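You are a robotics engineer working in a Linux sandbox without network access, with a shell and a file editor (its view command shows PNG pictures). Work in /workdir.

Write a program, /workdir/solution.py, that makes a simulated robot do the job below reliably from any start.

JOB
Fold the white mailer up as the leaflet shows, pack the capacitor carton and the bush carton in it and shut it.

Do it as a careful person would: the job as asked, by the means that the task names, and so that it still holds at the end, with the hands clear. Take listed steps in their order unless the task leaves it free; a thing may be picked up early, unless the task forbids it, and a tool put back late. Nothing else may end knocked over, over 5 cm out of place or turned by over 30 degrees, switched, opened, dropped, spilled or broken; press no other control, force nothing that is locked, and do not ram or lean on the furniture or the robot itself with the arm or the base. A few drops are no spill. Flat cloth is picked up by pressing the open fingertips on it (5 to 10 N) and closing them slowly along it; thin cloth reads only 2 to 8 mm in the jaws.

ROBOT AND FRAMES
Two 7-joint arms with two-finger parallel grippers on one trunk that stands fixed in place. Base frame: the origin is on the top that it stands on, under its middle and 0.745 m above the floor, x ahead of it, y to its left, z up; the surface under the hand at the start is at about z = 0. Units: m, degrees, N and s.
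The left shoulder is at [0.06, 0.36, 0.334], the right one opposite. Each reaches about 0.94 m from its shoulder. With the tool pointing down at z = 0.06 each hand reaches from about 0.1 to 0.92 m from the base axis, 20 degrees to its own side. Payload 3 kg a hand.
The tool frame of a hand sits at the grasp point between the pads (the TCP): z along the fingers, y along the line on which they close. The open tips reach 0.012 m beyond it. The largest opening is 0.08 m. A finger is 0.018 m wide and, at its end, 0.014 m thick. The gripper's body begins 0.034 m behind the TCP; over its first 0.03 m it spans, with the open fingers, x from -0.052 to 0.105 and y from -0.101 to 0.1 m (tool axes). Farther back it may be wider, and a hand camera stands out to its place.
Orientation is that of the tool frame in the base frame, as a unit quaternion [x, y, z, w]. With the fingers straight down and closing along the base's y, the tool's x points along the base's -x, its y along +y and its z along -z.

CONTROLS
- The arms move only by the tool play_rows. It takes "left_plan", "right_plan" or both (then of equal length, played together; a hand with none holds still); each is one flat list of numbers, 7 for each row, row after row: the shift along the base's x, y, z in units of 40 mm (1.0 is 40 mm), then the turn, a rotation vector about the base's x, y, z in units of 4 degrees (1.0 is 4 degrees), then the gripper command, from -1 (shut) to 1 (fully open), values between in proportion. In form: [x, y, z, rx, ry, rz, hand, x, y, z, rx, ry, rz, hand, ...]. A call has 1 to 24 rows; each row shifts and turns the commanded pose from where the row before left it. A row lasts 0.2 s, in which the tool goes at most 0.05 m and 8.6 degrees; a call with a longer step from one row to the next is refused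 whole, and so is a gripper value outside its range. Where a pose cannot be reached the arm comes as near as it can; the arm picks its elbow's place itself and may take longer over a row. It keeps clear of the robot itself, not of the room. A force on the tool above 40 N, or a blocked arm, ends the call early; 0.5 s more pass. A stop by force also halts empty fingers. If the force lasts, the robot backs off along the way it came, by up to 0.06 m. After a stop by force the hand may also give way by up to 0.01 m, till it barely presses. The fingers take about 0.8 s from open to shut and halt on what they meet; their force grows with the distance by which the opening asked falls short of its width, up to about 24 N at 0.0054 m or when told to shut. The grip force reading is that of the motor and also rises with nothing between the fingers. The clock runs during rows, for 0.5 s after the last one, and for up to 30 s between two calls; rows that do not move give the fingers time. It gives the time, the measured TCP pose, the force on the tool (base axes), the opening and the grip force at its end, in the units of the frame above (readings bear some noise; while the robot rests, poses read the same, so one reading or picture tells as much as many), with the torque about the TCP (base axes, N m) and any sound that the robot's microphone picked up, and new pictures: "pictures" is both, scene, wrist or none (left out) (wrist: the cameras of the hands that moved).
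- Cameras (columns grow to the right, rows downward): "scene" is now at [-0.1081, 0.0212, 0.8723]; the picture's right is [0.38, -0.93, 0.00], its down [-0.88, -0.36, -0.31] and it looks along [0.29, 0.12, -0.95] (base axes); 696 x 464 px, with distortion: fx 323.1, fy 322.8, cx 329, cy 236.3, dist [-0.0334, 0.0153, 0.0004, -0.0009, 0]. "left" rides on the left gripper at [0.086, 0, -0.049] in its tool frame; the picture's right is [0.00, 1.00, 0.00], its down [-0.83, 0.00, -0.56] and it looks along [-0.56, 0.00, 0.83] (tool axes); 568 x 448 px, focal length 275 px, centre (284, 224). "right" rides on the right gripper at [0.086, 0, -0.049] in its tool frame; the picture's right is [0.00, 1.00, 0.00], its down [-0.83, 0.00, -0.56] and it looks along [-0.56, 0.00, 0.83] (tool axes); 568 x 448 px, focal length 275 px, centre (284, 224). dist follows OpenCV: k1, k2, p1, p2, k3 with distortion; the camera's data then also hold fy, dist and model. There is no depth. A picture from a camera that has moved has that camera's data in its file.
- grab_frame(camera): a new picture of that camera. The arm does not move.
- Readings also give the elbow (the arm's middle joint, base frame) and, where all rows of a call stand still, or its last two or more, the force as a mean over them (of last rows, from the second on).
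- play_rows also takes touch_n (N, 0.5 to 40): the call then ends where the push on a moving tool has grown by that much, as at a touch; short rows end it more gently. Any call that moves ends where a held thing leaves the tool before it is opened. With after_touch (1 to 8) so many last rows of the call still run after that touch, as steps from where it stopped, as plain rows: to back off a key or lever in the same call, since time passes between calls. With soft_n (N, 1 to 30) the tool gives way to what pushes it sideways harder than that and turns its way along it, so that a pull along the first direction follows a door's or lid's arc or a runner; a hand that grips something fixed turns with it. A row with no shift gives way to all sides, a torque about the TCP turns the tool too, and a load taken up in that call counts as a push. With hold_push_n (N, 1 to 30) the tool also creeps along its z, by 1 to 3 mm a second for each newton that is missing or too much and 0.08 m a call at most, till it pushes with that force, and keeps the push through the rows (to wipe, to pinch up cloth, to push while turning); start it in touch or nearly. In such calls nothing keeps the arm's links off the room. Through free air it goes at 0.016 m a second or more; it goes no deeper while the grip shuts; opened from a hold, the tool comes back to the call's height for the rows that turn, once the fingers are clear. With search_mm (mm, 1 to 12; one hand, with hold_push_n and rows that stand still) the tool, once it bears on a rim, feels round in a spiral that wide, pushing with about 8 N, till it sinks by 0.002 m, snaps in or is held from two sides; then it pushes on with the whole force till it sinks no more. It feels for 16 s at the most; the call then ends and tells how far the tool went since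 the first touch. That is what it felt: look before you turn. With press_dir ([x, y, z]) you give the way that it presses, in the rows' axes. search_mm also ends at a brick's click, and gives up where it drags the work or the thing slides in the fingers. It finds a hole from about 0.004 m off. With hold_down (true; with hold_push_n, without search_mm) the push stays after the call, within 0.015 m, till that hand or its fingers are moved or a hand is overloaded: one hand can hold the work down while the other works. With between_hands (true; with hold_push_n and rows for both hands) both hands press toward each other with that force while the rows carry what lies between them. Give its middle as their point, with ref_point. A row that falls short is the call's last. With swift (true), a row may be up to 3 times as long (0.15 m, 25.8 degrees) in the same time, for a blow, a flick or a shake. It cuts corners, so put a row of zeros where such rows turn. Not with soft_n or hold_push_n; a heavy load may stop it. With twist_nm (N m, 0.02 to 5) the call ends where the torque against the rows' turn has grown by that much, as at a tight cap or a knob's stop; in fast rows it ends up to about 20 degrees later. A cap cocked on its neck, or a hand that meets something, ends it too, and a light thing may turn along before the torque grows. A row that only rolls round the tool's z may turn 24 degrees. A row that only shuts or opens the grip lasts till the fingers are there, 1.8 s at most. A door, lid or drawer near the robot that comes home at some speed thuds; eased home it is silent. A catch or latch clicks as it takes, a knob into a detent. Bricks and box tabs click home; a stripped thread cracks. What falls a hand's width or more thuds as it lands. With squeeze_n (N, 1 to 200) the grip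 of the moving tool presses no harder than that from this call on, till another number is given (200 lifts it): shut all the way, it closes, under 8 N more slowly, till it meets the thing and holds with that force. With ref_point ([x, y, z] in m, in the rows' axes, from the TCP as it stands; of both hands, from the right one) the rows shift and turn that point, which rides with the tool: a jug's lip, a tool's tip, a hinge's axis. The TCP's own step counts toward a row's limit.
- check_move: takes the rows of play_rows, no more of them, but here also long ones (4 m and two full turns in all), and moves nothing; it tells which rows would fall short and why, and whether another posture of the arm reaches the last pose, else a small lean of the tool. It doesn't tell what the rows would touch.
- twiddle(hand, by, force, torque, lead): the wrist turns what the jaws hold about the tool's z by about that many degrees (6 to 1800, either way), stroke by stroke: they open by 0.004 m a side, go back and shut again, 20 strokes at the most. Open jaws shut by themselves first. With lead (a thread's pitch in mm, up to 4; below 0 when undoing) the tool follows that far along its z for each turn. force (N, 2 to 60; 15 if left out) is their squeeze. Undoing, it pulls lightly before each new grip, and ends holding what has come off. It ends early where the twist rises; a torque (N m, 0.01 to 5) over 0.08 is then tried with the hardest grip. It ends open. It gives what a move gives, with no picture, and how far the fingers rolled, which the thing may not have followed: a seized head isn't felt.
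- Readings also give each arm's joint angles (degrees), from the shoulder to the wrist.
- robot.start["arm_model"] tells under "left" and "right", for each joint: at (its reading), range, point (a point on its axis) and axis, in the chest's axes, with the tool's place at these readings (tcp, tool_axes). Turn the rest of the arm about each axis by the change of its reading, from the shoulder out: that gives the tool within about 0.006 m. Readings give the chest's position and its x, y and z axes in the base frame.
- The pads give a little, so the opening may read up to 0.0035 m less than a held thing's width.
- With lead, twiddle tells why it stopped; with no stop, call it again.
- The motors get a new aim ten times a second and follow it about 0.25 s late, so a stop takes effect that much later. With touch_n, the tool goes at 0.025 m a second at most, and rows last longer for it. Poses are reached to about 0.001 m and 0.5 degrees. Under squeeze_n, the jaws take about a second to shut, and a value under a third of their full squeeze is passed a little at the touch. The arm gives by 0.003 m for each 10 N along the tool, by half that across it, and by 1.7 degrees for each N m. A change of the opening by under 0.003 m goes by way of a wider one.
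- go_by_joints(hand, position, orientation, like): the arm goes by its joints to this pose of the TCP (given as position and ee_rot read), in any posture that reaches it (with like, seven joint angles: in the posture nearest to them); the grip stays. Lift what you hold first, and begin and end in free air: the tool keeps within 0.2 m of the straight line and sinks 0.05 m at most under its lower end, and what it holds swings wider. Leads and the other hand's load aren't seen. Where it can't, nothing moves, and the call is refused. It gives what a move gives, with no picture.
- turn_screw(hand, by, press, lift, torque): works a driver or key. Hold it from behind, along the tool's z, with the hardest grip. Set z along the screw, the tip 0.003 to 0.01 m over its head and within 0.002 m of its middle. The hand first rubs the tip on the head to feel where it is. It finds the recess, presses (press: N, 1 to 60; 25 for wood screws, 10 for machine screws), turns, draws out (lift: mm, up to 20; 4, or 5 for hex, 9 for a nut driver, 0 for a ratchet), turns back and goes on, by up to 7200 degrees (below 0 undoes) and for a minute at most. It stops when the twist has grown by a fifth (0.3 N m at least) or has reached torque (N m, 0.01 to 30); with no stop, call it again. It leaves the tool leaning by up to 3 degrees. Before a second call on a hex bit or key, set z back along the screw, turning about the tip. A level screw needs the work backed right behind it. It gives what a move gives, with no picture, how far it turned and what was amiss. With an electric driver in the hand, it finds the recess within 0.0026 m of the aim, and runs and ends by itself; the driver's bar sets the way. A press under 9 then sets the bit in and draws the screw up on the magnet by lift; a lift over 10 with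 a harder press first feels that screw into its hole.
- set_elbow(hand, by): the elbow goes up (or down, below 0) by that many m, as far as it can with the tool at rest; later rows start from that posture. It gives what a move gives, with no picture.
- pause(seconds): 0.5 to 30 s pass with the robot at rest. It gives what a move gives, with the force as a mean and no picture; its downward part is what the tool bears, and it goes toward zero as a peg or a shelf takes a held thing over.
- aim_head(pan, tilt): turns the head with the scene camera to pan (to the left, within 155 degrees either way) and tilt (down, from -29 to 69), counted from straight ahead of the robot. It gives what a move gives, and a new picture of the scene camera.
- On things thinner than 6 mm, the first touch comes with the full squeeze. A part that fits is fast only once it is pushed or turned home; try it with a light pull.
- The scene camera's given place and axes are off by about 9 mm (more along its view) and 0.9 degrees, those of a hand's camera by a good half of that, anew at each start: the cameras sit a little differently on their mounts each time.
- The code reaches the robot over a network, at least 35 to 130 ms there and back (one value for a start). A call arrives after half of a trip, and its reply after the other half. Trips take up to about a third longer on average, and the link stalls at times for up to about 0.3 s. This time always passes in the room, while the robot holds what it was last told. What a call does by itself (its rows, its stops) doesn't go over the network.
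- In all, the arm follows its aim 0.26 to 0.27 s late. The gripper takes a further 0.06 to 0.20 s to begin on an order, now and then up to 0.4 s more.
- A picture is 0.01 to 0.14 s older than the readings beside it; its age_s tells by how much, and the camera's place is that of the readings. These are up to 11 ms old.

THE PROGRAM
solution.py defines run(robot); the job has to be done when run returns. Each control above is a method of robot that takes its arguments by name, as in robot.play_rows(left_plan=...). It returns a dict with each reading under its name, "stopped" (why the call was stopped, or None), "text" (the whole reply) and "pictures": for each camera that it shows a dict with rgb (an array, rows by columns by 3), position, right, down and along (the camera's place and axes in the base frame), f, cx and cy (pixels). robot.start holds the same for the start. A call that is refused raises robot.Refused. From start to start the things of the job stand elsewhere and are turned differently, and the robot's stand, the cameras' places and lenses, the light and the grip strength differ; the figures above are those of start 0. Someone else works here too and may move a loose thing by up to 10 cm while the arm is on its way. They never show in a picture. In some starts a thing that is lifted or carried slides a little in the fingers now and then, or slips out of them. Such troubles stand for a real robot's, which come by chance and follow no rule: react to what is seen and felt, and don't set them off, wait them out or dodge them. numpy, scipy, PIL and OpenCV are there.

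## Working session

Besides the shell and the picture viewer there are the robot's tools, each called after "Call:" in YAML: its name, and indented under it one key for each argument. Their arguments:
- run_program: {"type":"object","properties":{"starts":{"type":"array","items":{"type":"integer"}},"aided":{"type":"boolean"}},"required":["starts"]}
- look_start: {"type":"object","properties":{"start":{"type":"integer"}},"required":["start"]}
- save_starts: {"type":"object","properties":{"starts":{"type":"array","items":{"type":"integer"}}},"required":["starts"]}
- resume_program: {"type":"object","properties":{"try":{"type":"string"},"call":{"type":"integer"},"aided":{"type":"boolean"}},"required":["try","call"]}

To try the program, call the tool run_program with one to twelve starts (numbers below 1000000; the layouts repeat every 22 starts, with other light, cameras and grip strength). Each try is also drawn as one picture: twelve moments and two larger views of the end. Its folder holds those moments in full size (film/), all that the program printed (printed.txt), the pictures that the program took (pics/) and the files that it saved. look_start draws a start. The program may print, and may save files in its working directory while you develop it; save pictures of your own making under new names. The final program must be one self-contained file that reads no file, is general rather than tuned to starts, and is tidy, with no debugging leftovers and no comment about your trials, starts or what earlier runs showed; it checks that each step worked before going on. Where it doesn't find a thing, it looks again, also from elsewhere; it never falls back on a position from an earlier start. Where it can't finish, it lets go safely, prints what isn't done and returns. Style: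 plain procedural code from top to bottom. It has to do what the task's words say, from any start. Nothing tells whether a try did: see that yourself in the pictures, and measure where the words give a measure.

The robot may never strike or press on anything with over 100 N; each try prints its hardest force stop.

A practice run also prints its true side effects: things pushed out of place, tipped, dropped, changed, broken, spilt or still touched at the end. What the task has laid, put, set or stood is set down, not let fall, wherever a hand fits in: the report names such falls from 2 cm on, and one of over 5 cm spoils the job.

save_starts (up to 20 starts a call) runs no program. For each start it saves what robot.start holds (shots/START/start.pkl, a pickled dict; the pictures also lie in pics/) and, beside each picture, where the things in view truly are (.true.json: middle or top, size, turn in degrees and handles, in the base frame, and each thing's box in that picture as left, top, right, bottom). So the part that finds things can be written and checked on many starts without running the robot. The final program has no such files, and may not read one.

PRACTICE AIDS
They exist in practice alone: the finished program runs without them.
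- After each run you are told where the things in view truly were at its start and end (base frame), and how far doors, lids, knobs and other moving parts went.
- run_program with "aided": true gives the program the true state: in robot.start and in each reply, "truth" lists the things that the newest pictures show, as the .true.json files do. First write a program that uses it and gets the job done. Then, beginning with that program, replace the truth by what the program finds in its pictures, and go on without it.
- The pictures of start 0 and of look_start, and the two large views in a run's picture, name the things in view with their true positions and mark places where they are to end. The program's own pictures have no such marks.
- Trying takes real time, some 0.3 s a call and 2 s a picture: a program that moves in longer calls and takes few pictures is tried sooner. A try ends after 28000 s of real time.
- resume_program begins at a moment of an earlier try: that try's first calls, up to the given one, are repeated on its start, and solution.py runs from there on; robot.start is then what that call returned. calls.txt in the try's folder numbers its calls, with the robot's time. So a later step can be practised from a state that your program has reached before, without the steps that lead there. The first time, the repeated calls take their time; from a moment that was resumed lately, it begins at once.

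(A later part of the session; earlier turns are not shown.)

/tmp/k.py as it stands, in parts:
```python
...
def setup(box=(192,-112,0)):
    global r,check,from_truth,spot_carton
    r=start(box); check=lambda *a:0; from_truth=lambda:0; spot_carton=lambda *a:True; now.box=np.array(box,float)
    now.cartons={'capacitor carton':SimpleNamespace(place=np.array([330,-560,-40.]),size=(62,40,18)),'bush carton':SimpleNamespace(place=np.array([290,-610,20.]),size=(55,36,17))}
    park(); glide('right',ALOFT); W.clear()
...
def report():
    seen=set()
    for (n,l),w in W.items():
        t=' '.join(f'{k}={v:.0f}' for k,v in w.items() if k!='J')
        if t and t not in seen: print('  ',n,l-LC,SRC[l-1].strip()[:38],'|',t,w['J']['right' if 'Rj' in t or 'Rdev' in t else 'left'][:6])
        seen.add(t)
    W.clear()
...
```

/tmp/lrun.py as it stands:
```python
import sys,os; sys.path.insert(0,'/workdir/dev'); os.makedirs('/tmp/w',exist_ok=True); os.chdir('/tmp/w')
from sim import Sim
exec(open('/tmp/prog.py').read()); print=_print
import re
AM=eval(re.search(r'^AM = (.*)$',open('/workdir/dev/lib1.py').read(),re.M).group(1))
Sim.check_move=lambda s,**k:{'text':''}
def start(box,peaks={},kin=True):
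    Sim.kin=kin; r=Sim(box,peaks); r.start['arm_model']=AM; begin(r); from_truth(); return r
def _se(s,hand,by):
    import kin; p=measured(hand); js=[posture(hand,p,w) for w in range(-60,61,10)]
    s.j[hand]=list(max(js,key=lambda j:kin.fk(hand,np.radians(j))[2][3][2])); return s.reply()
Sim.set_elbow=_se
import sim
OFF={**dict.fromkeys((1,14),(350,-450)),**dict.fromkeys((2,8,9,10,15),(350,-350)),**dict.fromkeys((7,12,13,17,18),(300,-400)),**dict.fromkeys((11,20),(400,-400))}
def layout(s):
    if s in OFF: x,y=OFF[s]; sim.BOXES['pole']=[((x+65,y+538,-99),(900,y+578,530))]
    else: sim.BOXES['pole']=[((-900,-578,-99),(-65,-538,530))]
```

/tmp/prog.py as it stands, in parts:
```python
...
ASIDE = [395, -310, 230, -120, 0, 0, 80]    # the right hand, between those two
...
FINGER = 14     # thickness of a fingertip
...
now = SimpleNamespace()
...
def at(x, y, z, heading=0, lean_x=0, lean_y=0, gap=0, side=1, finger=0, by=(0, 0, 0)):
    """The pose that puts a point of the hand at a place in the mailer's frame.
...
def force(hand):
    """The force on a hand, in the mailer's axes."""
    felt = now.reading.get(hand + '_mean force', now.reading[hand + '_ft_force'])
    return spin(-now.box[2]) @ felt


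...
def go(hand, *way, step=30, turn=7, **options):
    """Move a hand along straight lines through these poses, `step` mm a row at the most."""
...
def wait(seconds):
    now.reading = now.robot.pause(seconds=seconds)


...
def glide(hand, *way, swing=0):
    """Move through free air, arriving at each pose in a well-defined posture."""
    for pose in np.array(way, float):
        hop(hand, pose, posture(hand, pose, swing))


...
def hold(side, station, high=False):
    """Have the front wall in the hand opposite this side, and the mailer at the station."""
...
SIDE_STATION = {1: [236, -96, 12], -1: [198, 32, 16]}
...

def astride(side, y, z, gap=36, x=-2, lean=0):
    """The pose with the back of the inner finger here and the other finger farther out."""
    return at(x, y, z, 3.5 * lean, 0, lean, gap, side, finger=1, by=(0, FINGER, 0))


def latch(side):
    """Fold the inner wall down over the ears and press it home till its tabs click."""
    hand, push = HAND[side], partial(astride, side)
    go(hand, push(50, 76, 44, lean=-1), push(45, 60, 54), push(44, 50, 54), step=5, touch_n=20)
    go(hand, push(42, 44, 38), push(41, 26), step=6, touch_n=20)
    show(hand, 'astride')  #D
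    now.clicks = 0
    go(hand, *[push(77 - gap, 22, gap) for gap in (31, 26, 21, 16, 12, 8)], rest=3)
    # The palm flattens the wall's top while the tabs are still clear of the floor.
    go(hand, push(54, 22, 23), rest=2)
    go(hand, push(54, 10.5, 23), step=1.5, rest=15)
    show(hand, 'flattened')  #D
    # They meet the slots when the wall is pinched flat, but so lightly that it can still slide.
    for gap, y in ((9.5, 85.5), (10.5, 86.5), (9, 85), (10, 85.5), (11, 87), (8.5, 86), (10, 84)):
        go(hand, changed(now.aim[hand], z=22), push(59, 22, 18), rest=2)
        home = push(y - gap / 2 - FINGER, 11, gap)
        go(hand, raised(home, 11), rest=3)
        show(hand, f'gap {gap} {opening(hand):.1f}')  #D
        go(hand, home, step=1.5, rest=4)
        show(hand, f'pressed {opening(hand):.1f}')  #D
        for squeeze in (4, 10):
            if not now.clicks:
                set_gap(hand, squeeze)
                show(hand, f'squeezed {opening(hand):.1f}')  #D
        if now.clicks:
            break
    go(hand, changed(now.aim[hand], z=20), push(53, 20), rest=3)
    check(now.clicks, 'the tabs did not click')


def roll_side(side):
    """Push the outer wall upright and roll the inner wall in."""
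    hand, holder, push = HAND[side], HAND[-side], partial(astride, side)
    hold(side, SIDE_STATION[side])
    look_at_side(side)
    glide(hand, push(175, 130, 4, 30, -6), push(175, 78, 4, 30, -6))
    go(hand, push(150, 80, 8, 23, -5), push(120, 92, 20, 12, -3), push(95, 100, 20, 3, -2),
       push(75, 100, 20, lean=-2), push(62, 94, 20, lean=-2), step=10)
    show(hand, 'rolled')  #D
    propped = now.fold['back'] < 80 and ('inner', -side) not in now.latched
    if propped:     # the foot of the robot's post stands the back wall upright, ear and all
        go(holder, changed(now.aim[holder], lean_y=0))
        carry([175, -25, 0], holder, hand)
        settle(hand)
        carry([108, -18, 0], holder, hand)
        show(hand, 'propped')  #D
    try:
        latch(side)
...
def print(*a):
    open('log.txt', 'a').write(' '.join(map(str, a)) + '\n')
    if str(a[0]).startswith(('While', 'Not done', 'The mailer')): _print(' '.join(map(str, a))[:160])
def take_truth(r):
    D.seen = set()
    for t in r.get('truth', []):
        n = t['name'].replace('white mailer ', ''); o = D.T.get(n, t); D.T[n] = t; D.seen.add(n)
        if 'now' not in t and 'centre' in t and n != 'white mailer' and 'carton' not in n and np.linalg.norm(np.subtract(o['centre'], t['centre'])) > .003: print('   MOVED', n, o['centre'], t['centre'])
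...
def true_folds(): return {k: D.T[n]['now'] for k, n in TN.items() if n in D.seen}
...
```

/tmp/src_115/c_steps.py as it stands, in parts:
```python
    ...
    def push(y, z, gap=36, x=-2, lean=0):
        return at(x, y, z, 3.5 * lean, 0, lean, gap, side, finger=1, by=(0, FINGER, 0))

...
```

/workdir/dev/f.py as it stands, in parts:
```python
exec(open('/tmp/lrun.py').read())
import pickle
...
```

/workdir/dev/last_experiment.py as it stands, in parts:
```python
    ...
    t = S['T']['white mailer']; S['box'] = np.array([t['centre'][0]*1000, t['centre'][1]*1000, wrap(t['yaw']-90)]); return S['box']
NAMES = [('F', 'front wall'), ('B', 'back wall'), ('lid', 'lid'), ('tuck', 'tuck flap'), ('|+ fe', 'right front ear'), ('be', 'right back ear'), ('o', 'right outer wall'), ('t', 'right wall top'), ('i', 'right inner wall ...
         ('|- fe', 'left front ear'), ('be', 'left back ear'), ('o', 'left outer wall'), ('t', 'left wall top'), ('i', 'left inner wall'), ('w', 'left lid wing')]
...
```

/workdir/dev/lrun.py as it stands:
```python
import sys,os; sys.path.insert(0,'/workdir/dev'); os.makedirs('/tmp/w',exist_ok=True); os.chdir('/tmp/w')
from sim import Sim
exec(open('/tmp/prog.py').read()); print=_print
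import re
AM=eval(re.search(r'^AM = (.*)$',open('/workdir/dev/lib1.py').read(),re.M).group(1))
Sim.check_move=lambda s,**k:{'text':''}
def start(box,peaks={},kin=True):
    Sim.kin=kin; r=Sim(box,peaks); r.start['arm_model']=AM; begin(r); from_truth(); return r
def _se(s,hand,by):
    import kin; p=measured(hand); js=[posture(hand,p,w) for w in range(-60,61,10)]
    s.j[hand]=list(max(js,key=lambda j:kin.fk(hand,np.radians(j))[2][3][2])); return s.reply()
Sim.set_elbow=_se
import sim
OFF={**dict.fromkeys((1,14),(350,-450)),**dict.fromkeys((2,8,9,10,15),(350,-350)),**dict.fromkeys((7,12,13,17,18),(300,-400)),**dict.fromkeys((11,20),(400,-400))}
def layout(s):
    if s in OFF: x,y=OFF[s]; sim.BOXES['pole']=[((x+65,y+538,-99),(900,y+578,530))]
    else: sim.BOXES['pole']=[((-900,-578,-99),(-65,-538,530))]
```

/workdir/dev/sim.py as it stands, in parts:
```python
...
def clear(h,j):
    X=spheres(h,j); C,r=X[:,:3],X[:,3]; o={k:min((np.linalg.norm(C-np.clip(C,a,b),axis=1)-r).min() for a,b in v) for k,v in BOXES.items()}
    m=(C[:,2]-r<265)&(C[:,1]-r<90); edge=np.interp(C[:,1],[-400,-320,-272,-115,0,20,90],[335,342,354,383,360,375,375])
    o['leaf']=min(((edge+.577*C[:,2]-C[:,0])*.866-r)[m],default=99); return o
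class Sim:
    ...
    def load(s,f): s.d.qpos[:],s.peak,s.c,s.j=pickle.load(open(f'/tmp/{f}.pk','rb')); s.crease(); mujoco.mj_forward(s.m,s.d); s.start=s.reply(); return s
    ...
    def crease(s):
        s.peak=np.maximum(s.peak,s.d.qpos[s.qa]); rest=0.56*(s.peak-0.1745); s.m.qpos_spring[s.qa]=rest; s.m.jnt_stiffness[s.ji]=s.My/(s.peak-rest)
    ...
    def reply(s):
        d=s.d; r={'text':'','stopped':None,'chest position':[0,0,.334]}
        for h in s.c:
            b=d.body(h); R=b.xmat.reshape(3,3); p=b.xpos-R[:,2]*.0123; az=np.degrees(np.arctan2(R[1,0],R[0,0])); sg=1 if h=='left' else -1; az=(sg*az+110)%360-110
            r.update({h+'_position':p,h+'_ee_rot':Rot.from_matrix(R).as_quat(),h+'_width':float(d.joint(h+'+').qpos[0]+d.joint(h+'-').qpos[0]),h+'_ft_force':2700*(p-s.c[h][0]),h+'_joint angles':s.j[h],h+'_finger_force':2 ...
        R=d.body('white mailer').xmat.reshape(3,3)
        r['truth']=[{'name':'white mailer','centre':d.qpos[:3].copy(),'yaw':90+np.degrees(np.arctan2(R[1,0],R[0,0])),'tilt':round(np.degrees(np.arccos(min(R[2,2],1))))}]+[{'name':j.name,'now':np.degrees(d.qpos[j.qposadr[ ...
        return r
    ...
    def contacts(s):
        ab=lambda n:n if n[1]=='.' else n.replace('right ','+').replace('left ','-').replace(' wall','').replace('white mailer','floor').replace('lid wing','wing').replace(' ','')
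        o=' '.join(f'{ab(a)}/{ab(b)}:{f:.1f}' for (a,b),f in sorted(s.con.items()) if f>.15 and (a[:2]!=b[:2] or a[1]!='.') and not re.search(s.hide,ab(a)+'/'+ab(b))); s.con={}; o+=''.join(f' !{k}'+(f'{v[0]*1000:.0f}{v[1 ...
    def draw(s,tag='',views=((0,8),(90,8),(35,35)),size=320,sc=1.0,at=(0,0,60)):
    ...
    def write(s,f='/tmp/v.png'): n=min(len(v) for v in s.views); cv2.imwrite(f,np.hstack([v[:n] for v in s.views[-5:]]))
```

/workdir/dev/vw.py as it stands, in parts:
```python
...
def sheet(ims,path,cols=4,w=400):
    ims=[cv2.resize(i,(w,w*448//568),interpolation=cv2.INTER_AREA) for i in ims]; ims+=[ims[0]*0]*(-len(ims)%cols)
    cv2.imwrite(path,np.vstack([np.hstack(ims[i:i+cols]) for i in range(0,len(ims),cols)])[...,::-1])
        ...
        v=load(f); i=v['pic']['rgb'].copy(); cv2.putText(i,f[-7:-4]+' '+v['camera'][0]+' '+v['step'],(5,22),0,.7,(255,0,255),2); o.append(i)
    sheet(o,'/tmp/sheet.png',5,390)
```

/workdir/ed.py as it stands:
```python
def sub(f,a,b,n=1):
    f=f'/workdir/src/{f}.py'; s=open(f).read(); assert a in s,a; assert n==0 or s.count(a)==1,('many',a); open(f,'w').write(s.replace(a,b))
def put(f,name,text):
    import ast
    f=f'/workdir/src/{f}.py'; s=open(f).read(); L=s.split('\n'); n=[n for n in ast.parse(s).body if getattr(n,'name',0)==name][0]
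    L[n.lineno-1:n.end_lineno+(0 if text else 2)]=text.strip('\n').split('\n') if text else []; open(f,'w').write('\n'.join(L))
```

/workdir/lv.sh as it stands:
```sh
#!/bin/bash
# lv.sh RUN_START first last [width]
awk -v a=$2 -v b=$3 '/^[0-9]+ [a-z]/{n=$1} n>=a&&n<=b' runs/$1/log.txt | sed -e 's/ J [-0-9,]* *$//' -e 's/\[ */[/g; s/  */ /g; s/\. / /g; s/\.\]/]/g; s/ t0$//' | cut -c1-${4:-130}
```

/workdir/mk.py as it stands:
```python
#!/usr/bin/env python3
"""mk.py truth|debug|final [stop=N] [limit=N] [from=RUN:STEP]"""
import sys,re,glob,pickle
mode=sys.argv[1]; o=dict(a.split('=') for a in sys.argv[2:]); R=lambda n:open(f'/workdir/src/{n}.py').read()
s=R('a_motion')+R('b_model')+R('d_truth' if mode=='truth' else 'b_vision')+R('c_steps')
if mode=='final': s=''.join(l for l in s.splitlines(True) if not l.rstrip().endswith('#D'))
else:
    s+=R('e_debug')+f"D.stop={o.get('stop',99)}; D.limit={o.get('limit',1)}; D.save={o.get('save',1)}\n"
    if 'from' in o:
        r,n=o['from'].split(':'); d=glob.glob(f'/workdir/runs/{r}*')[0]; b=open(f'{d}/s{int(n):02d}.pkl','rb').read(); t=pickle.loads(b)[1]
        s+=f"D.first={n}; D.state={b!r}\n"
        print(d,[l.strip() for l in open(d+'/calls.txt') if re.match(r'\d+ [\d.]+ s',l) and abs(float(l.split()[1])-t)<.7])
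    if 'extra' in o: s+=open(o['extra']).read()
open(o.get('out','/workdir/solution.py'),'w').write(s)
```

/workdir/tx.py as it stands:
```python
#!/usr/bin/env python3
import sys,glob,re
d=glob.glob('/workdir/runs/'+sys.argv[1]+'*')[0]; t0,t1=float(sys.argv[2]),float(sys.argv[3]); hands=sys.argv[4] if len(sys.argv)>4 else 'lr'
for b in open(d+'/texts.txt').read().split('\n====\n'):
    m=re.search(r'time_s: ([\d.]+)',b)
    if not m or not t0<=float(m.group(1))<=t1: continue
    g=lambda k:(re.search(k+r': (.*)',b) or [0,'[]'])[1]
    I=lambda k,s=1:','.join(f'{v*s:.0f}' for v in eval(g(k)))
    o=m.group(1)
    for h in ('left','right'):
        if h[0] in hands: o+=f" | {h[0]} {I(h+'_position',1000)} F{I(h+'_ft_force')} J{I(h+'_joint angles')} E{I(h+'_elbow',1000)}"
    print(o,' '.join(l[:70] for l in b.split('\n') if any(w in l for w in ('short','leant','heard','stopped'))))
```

```bash
cd /workdir && ls /tmp/L*.pk /tmp/N*.pk | tr '\n' ' '; grep -o "FING(.*" dev/sim.py | tail -1; cat > /tmp/r1.py <<'E'
exec(open('/tmp/lrun.py').read())
import pickle
def trial(a):
    mu,soft,state,err=a
    global check,show
    r=start((192,-112,0),kin=False); r.load('L10'); now.__dict__.update(pickle.load(open('/tmp/N10.pk','rb'))); now.latched=set(); now.reading=r.reply()
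    for i in range(r.m.ngeom):
        if '.tip' in r.m.geom(i).name: r.m.geom_friction[i,0]=mu
    ix={j.name:i for i,j in enumerate(r.J)}
    r.My[ix['right inner wall']]*=soft
    for n,v in zip(('right outer wall','right wall top','right inner wall'),state): r.peak[ix[n]]=np.radians(v/.56+10); r.d.qpos[r.qa[ix[n]]]=np.radians(v)
    r.crease(); wait(1); take_truth(now.reading); out=[]
    def check(c,t):
        if not c: out.append('FAIL '+t)
    def show(h,tag=''):
        f=true_folds(); out.append(f"{tag[:4]} {f['outer',1]:.0f},{f['top',1]:.0f},{f['inner',1]:.0f} F{np.linalg.norm(force(h)):.0f}")
        if DRAW: r.draw(tag,views=((0,0),),size=320,sc=1.3,at=(0,70,70))
        if tag=='astride': raise Halt
    r.hide='R.tip|ear/.outer'; r.contacts()
    try: roll_side(1)
    except Halt: pass
    if DRAW: r.write('/tmp/sheet.png')
    c=[x for x in r.contacts().split() if not re.search(r':[0-4]\.\d$',x) and '~' not in x]
    return f'{a} '+' | '.join(out[1:])+' '+' '.join(c)
DRAW=len(sys.argv)>1
from multiprocessing import Pool
print('\n'.join([trial(eval(sys.argv[1]))] if DRAW else Pool(2).map(trial,[(1,1,(43,1,30),0),(.5,1,(43,1,38),0),(.5,.7,(43,1,38),0),(.8,.8,(45,2,63),0),(.8,1,(49,38,72),0),(.5,.6,(40,2,45),0)])))
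E
./mk.py truth out=/tmp/prog.py; time python3 /tmp/r1.py
```

```text
/tmp/L10.pk /tmp/L11.pk /tmp/L6.pk /tmp/L7.pk /tmp/L8.pk /tmp/L9.pk /tmp/N10.pk /tmp/N11.pk /tmp/N6.pk /tmp/N7.pk /tmp/N8.pk /tmp/N9.pk FING(int(s+'1')).items())+'</body>'
(1, 1, (43, 1, 30), 0) roll 83,8,51 F2 | prop 81,9,53 F1 | astr 88,85,60 F2 !Rleaf:3 !gap8L.bodyR.body !Lj4:174
(0.5, 1, (43, 1, 38), 0) roll 81,7,57 F1 | prop 72,9,67 F1 | astr 87,52,94 F2 +backear/+inner:5.7 !Rleaf:3 !gap8L.bodyR.body !Lj4:174
(0.5, 0.7, (43, 1, 38), 0) roll 79,6,61 F1 | prop 62,5,58 F1 | astr 37,141,-23 F62 L.tip-/+inner:33.2 +backear/+inner:25.8 +frontear/+inner:29.0 !Rleaf:3 !gap11L.bodyR.body !Lj4:174
(0.8, 0.8, (45, 2, 63), 0) roll 49,4,76 F0 | prop 42,3,71 F0 | astr 16,5,95 F2 !Rleaf:3 !gap8L.bodyR.body !Lj4:174
(0.8, 1, (49, 38, 72), 0) roll 49,38,72 F0 | prop 49,38,72 F0 | astr 46,137,-25 F69 L.tip+/+inner:9.1 L.tip-/+inner:36.5 +backear/+inner:13.2 +frontear/+inner:24.1 !Rleaf:3 !gap10L.bodyR.body !Lj4:174
(0.5, 0.6, (40, 2, 45), 0) roll 42,3,53 F0 | prop 39,3,53 F0 | astr 14,2,53 F1 !Rleaf:3 !gap8L.bodyR.body !Lj4:174
real	0m21.627s
user	0m38.389s
sys	0m0.130s
```

```bash
cd /workdir && cat ed.py && cat > /tmp/p.py <<'E'
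from ed import *
put('c_steps','astride','''def astride(side, y, z, gap=36, x=-2, lean=0):
    """The pose with the back of the inner finger here and the other finger farther out."""
    return at(x, y, z, 3.5 * min(lean, 0), .4 * max(lean, 0), lean, gap, side, finger=1,
              by=(0, FINGER, 0))
''')
sub('c_steps','''    go(hand, push(50, 76, 44, lean=-1), push(45, 60, 54), push(44, 50, 54), step=5, touch_n=20)
''','')
sub('c_steps','''    go(hand, push(150, 80, 8, 23, -5), push(120, 92, 20, 12, -3), push(95, 100, 20, 3, -2),
       push(75, 100, 20, lean=-2), push(62, 94, 20, lean=-2), step=10)
    show(hand, 'rolled')  #D
''','''    # The limper the inner crease, the farther out the wall stays till the outer finger fetches it.
    limp = np.interp(now.fold['top', side] + now.fold['inner', side], [28, 58], [0, 1])
    stiff_way = np.array([(120, 90, 20, 12, -3), (90, 96, 20, 3, -2), (66, 90, 20, -2, -2),
                          (56, 77, 50, -2, 4), (52, 66, 54, -2, 10)])
    limp_way = np.array([(125, 86, 20, 12, -3), (104, 86, 20, 3, 0), (88, 82, 30, -2, 4),
                         (76, 74, 50, -2, 12), (66, 67, 56, -2, 20)])
    go(hand, push(150, 80, 8, 23, -5),
       *[push(*row) for row in stiff_way + limp * (limp_way - stiff_way)], step=8, rest=1)
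    show(hand, 'over')  #D
    go(hand, push(49, 63, 38, lean=9), push(46, 57, 33), step=5, touch_n=20)
    show(hand, 'rolled')  #D
''')
E
PYTHONPATH=. python3 /tmp/p.py; ./mk.py truth out=/tmp/prog.py; sed -i 's/(.5,.6,(40,2,45),0)\]/(.5,.6,(40,2,45),0),(1.2,1.3,(43,1,45),0),(.5,.7,(43,1,30),0),(1.2,1.3,(43,1,58),0),(.5,1,(45,60,70),0)]/' /tmp/r1.py; time python3 /tmp/r1.py
```

```text
def sub(f,a,b,n=1):
    f=f'/workdir/src/{f}.py'; s=open(f).read(); assert a in s,a; assert n==0 or s.count(a)==1,('many',a); open(f,'w').write(s.replace(a,b))
def put(f,name,text):
    import ast
    f=f'/workdir/src/{f}.py'; s=open(f).read(); L=s.split('\n'); n=[n for n in ast.parse(s).body if getattr(n,'name',0)==name][0]
    L[n.lineno-1:n.end_lineno+(0 if text else 2)]=text.strip('\n').split('\n') if text else []; open(f,'w').write('\n'.join(L))
(1, 1, (43, 1, 30), 0) over 87,39,63 F4 | roll 90,50,61 F4 | prop 86,54,58 F2 | astr 88,85,60 F2 !Rleaf:3 !gap8L.bodyR.body !Lj4:173
(0.5, 1, (43, 1, 38), 0) over 86,30,77 F4 | roll 90,36,76 F3 | prop 85,40,74 F2 | astr 87,69,77 F2 !Rleaf:3 !gap8L.bodyR.body !Lj4:173
(0.5, 0.7, (43, 1, 38), 0) over 86,10,99 F3 | roll 86,8,106 F2 | prop 85,8,107 F1 | astr 89,9,135 F2 !Rleaf:3 !gap8L.bodyR.body !Lj4:173
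(0.8, 0.8, (45, 2, 63), 0) over 72,9,107 F3 | roll 85,8,108 F1 | prop 85,8,107 F1 | astr 89,12,132 F2 !Rleaf:3 !Lj5:112 !gap8L.bodyR.body !Lj4:173
(0.8, 1, (49, 38, 72), 0) over 57,41,76 F5 | roll 85,40,76 F1 | prop 84,41,77 F1 | astr 87,52,95 F1 L.tip+/+inner:5.7 +backear/+inner:7.0 !Rleaf:3 !Lj5:112 !gap8L.bodyR.body !Lj4:173
(0.5, 0.6, (40, 2, 45), 0) over 75,10,104 F2 | roll 85,9,107 F1 | prop 84,8,107 F1 | astr 89,10,135 F1 !Rleaf:3 !Lj5:95 !gap8L.bodyR.body !Lj4:173
(1.2, 1.3, (43, 1, 45), 0) over 80,31,80 F4 | roll 90,37,76 F4 | prop 86,38,75 F2 | astr 88,70,76 F2 !Rleaf:3 !Lj5:88 !gap8L.bodyR.body !Lj4:173
(0.5, 0.7, (43, 1, 30), 0) over 89,10,94 F3 | roll 89,10,103 F2 | prop 85,8,107 F1 | astr 89,9,135 F2 !Rleaf:3 !gap8L.bodyR.body !Lj4:173
(1.2, 1.3, (43, 1, 58), 0) over 73,14,101 F4 | roll 90,16,96 F4 | prop 86,16,98 F2 | astr 87,47,98 F2 !Rleaf:3 !Lj5:112 !gap8L.bodyR.body !Lj4:173
(0.5, 1, (45, 60, 70), 0) over 50,54,64 F7 | roll 85,48,65 F2 | prop 86,48,64 F3 | astr 94,45,71 F64 L.tip+/+inner:56.4 +backear/+inner:95.1 !Rleaf:3 !Lj5:112 !gap7L.bodyR.body !Lj4:173
real	0m42.005s
user	1m8.989s
sys	0m0.114s
```

```bash
cd /workdir && cat > /tmp/p.py <<'E'
from ed import *
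sub('c_steps','''(120, 90, 20, 12, -3), (90, 96, 20, 3, -2), (66, 90, 20, -2, -2),
                          (56, 77, 50, -2, 4), (52, 66, 54, -2, 10)])''','''(120, 92, 20, 12, -3), (85, 102, 20, 2, -2), (62, 94, 20, -2, -2),
                          (50, 77, 48, -2, 2), (45, 65, 58, -2, 8)])''')
sub('c_steps','push(49, 63, 38, lean=9), push(46, 57, 33), step=5','push(45, 62, 40, lean=6), push(44, 55, 35), step=5')
sub('c_steps','(76, 74, 50, -2, 12), (66, 67, 56, -2, 20)','(76, 74, 50, -2, 10), (64, 67, 60, -2, 16)')
E
PYTHONPATH=. python3 /tmp/p.py; ./mk.py truth out=/tmp/prog.py; sed -i "s/F{np.linalg.norm(force(h)):.0f}\")/F{np.linalg.norm(force(h)):.0f} j{now.reading[h+'_joint angles'][4]:.0f},{now.reading[h+'_joint angles'][5]:.0f}\")/" /tmp/r1.py; python3 /tmp/r1.py
cat > /tmp/k2.py <<'E'
import sys; sys.argv=sys.argv[:1]; exec(open('/tmp/k.py').read())
for side in (1,-1):
  for inner in (30,45,70):
    setup(SIDE_STATION[side]); glide('right',ASIDE); hold(side,SIDE_STATION[side]); W.clear(); now.fold['inner',side]=inner; now.fold['back']=70 if side>0 else 85; roll_side(side); print(side,inner); report()
E
python3 /tmp/k2.py
```

```text
(1, 1, (43, 1, 30), 0) over 87,38,63 F3 j25,2 | roll 90,50,63 F3 j2,15 | prop 86,56,58 F2 j-1,6 | astr 88,85,60 F2 j-5,-0 !Rleaf:3 !gap8L.bodyR.body !Lj4:173
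(0.5, 1, (43, 1, 38), 0) over 87,27,77 F3 j40,-0 | roll 90,37,77 F3 j6,15 | prop 85,41,75 F2 j-1,6 | astr 87,69,77 F2 j-5,-0 !Rleaf:3 !gap8L.bodyR.body !Lj4:173
(0.5, 0.7, (43, 1, 38), 0) over 86,10,96 F2 j40,-0 | roll 85,8,108 F2 j6,15 | prop 85,8,109 F1 j-1,6 | astr 89,9,135 F1 j-5,-0 !Rleaf:3 !gap8L.bodyR.body !Lj4:173
(0.8, 0.8, (45, 2, 63), 0) over 73,9,105 F2 j94,-1 | roll 85,7,108 F3 j10,15 | prop 85,8,109 F1 j-1,6 | astr 89,12,132 F2 j-5,-0 !Rleaf:3 !Lj5:94 !gap8L.bodyR.body !Lj4:173
(0.8, 1, (49, 38, 72), 0) over 57,41,76 F4 j94,-1 | roll 85,40,76 F2 j10,15 | prop 84,42,78 F1 j-1,6 | astr 87,52,95 F1 j-5,-0 +backear/+inner:5.2 !Rleaf:3 !Lj5:94 !gap8L.bodyR.body !Lj4:173
(0.5, 0.6, (40, 2, 45), 0) over 75,10,102 F2 j60,-2 | roll 85,8,108 F3 j9,15 | prop 85,8,109 F1 j-1,6 | astr 89,10,135 F1 j-5,-0 !Rleaf:3 !gap8L.bodyR.body !Lj4:173
(1.2, 1.3, (43, 1, 45), 0) over 82,28,80 F4 j57,-2 | roll 90,37,77 F4 j9,15 | prop 86,40,75 F2 j-1,6 | astr 88,68,77 F2 j-5,-0 !Rleaf:3 !gap8L.bodyR.body !Lj4:173
(0.5, 0.7, (43, 1, 30), 0) over 89,10,93 F2 j25,2 | roll 85,8,107 F2 j2,15 | prop 85,8,109 F1 j-1,6 | astr 89,9,135 F2 j-5,-0 !Rleaf:3 !gap8L.bodyR.body !Lj4:173
(1.2, 1.3, (43, 1, 58), 0) over 75,12,100 F4 j94,-1 | roll 90,20,95 F4 j10,15 | prop 86,19,97 F2 j-1,6 | astr 88,46,99 F2 j-5,-0 !Rleaf:3 !Lj5:94 !gap8L.bodyR.body !Lj4:173
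(0.5, 1, (45, 60, 70), 0) over 50,54,64 F5 j94,-1 | roll 85,55,64 F2 j10,15 | prop 84,57,65 F1 j-1,6 | astr 86,66,81 F1 j-5,-0 L.tip+/+inner:5.5 L.tip-/+walltop:6.8 +backear/+inner:7.1 !Rleaf:3 !Lj5:94 !gap8L.bodyR.body !Lj4:173
1 30
1 45
1 70
-1 30
-1 45
-1 70
```

```bash
cd /workdir && ./lv.sh 124_start20 14 20 150; for d in $(grep -l "pushed l" runs/1[12]*/log.txt); do echo $d; grep -A2 "pushed l" $d | sed -e 's/ J [-0-9,]* *$//' | cut -c1-110; done; ./tx.py 124_start12 940 953 l
```

```text
14 packing the capacitor carton t 643.5 box [198 31.9 15.9]
 v42l m0.74 e[-0.6 1.7 -0.1] p1
 held l 58,42,46 F -1,0,-0 w3 @239,-57,-50 t2
 v43r m0.77 e[1 -0.4 -0.2] p6
 v44 capa 0.00 h18 None e None
 v45 capa 0.89 h18 [238 -622 334] e [-1 -2 -1]
 v46 capa 0.89 h18 [238 -621 336] e [-1 -1 1]
 gripped -204 0 r 405,-403,8 F 0,0,0 w40 @238,-49,-45
 in r 6,-27,18 F 0,0,-0 w40 @238,-49,-45
 v47 capa 0.77 h18 [215 -63 136] e [-9 9 1]
15 packing the bush carton t 740.1 box [239 -49.4 -45.2]
 v48r m0.77 e[0.8 -0.7 -0.1] p1
 v49 bush 0.00 h17 None e None
 v50 bush 0.92 h17 [384 -581 250] e [0 0 1]
 v51 bush 0.92 h17 [384 -582 248] e [0 -1 -1]
 gripped -112 0 r 479,-274,8 F -0,-0,-0 w36 @238,-49,-45
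 in r 6,28,18 F -0,1,-0 w36 @238,-49,-45
 v52 bush 0.83 h17 [255 -27 314] e [-7 7 -1]
16 folding the right wing t 788.9 box [238.8 -49.7 -45.1]
 v53l m0.80 e[0 0.6 -0.1] p1
 held l 59,43,46 F -0,1,0 w3 @230,19,0 t1
 v54r m0.71 e[0.4 -0.3 0.2] p2
 wing 90 r -2,-73,112 F -1,-3,-1 w50 lid=11 w-=88 @229,19,0 t3
 wing 170 r -51,-87,101 F 1,-2,-0 w80 lid=1 w-=172 @230,20,-1 t1
 v55r m0.72 e[0.5 0.2 0.1] p1 w-=100/-1
17 folding the left wing t 837.0 box [235 -30 0]
 v56r m0.73 e[1 -1 0.1] p2
 held r 58,-43,46 F -1,-1,-0 w2 B=84 lid=6 w-=99 @223,-81,0
 v57l m0.73 e[-0.7 0.3 -0.6] p1
 wing 90 l -2,73,111 F -1,2,-1 w50 lid=12 w+=88 @222,-81,0 t1
 wing 170 l -52,85,100 F 1,2,-0 w80 lid=-0 w+=172 @222,-82,1
 v58l m0.68 e[-0.8 0.6 -0.6] p1 w+=100/-1
18 folding the tuck flap t 886.1 box [235 -30 0]
 held r 56,-42,46 F 1,1,0 w2 lid=5 w+=99 @241,-37,-12
 v59l m0.65 e[-0 0.6 -0.7] p1
 bent l -53,40,173 F 2,-0,1 w2 tuck=47 @241,-36,-12
 v60l m0.67 e[-0.9 1.2 -0.9] p1
 pushed l -53,40,120 F 1,0,2 w80 lid=8 tuck=95 @227,-34,-9
 v61l m0.71 e[0.9 0.9 -0.7] p9 lid=1/9 tuck=63/58
19 shutting the lid t 922.9 box [232.9 -34.1 -11.7]
 v62r m0.77 e[1.2 -1.1 -0.2] p1 lid=1/9
 held r 57,-43,46 F -1,-0,-1 w2 F=84 lid=6 @170,-3,0
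 v63r m0.82 e[1.3 -0.5 -0.3] p4 tuck=61/44
 lid 30 r -31,-33,164 F -1,0,1 w80 B=87 lid=27 tuck=79 t-=79 @169,-3,-2
 creased r 32,-34,82 F 0,1,1 w80 lid=77 tuck=64 @164,-4,-2
 v64r m0.81 e[1.5 -0.8 0.3] p7 lid=45/46
 on r 26,-34,115 F -0,-0,1 w80 lid=56 @156,-4,-2
 foot r 28,-35,114 F 2,-1,1 w80 lid=54 tuck=72 @105,1,0
 tucked r 25,-34,75 F 2,2,2 w80 lid=74 tuck=95 @105,1,0
 pressed r 48,-22,66 F -2,0,2 w80 lid=92 tuck=87 @117,4,7
 v65r m0.81 e[0.4 -0.8 -0.3] p11 lid=85/92
The mailer is folded, packed and shut.
runs/123_start14/log.txt
  pushed l -82,40,119 F 1,-1,5 w80 lid=62 tuck=116 @219,-31,-15 t47
19 shutting the lid t 1073.2 box [237. -35. -15.]
While shutting the lid: the right hand did not get hold of the card
runs/124_start12/log.txt
  pushed l -54,40,121 F 1,-1,2 w80 lid=7 tuck=90 @212,-32,-7 t0
 v61l m0.68 e[0.6 0.4 0. ] p19 lid=0/8 tuck=66/60
19 shutting the lid t 952.4 box [222.6 -34.6 -11. ]
runs/124_start20/log.txt
  pushed l -53,40,120 F 1,0,2 w80 lid=8 tuck=95 @227,-34,-9 t0
 v61l m0.71 e[ 0.9 0.9 -0.7] p9 lid=1/9 tuck=63/58
19 shutting the lid t 922.9 box [232.9 -34.1 -11.7]
940.0 | l 255,45,242 F-1,1,-0 J57,-24,1,158,0,46,-47 E30,402,656 
941.4 | l 255,45,242 F-0,0,0 J57,-24,1,158,0,46,-47 E30,402,656 
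942.8 | l 169,21,245 F0,0,0 J71,-27,1,160,0,47,-31 E38,426,651 
944.4 | l 157,23,184 F0,0,3 J71,-19,3,164,1,35,-30 E49,382,660 
949.3 | l 202,13,132 F1,-2,2 J68,1,-6,150,24,47,-60 E104,284,646 
951.3 | l 219,10,245 F-0,-0,-0 J68,-21,-2,155,-1,46,-36 E51,398,658 
952.4 | l 255,46,242 F-0,1,-0 J57,-24,1,158,1,46,-47 E30,402,659 
```

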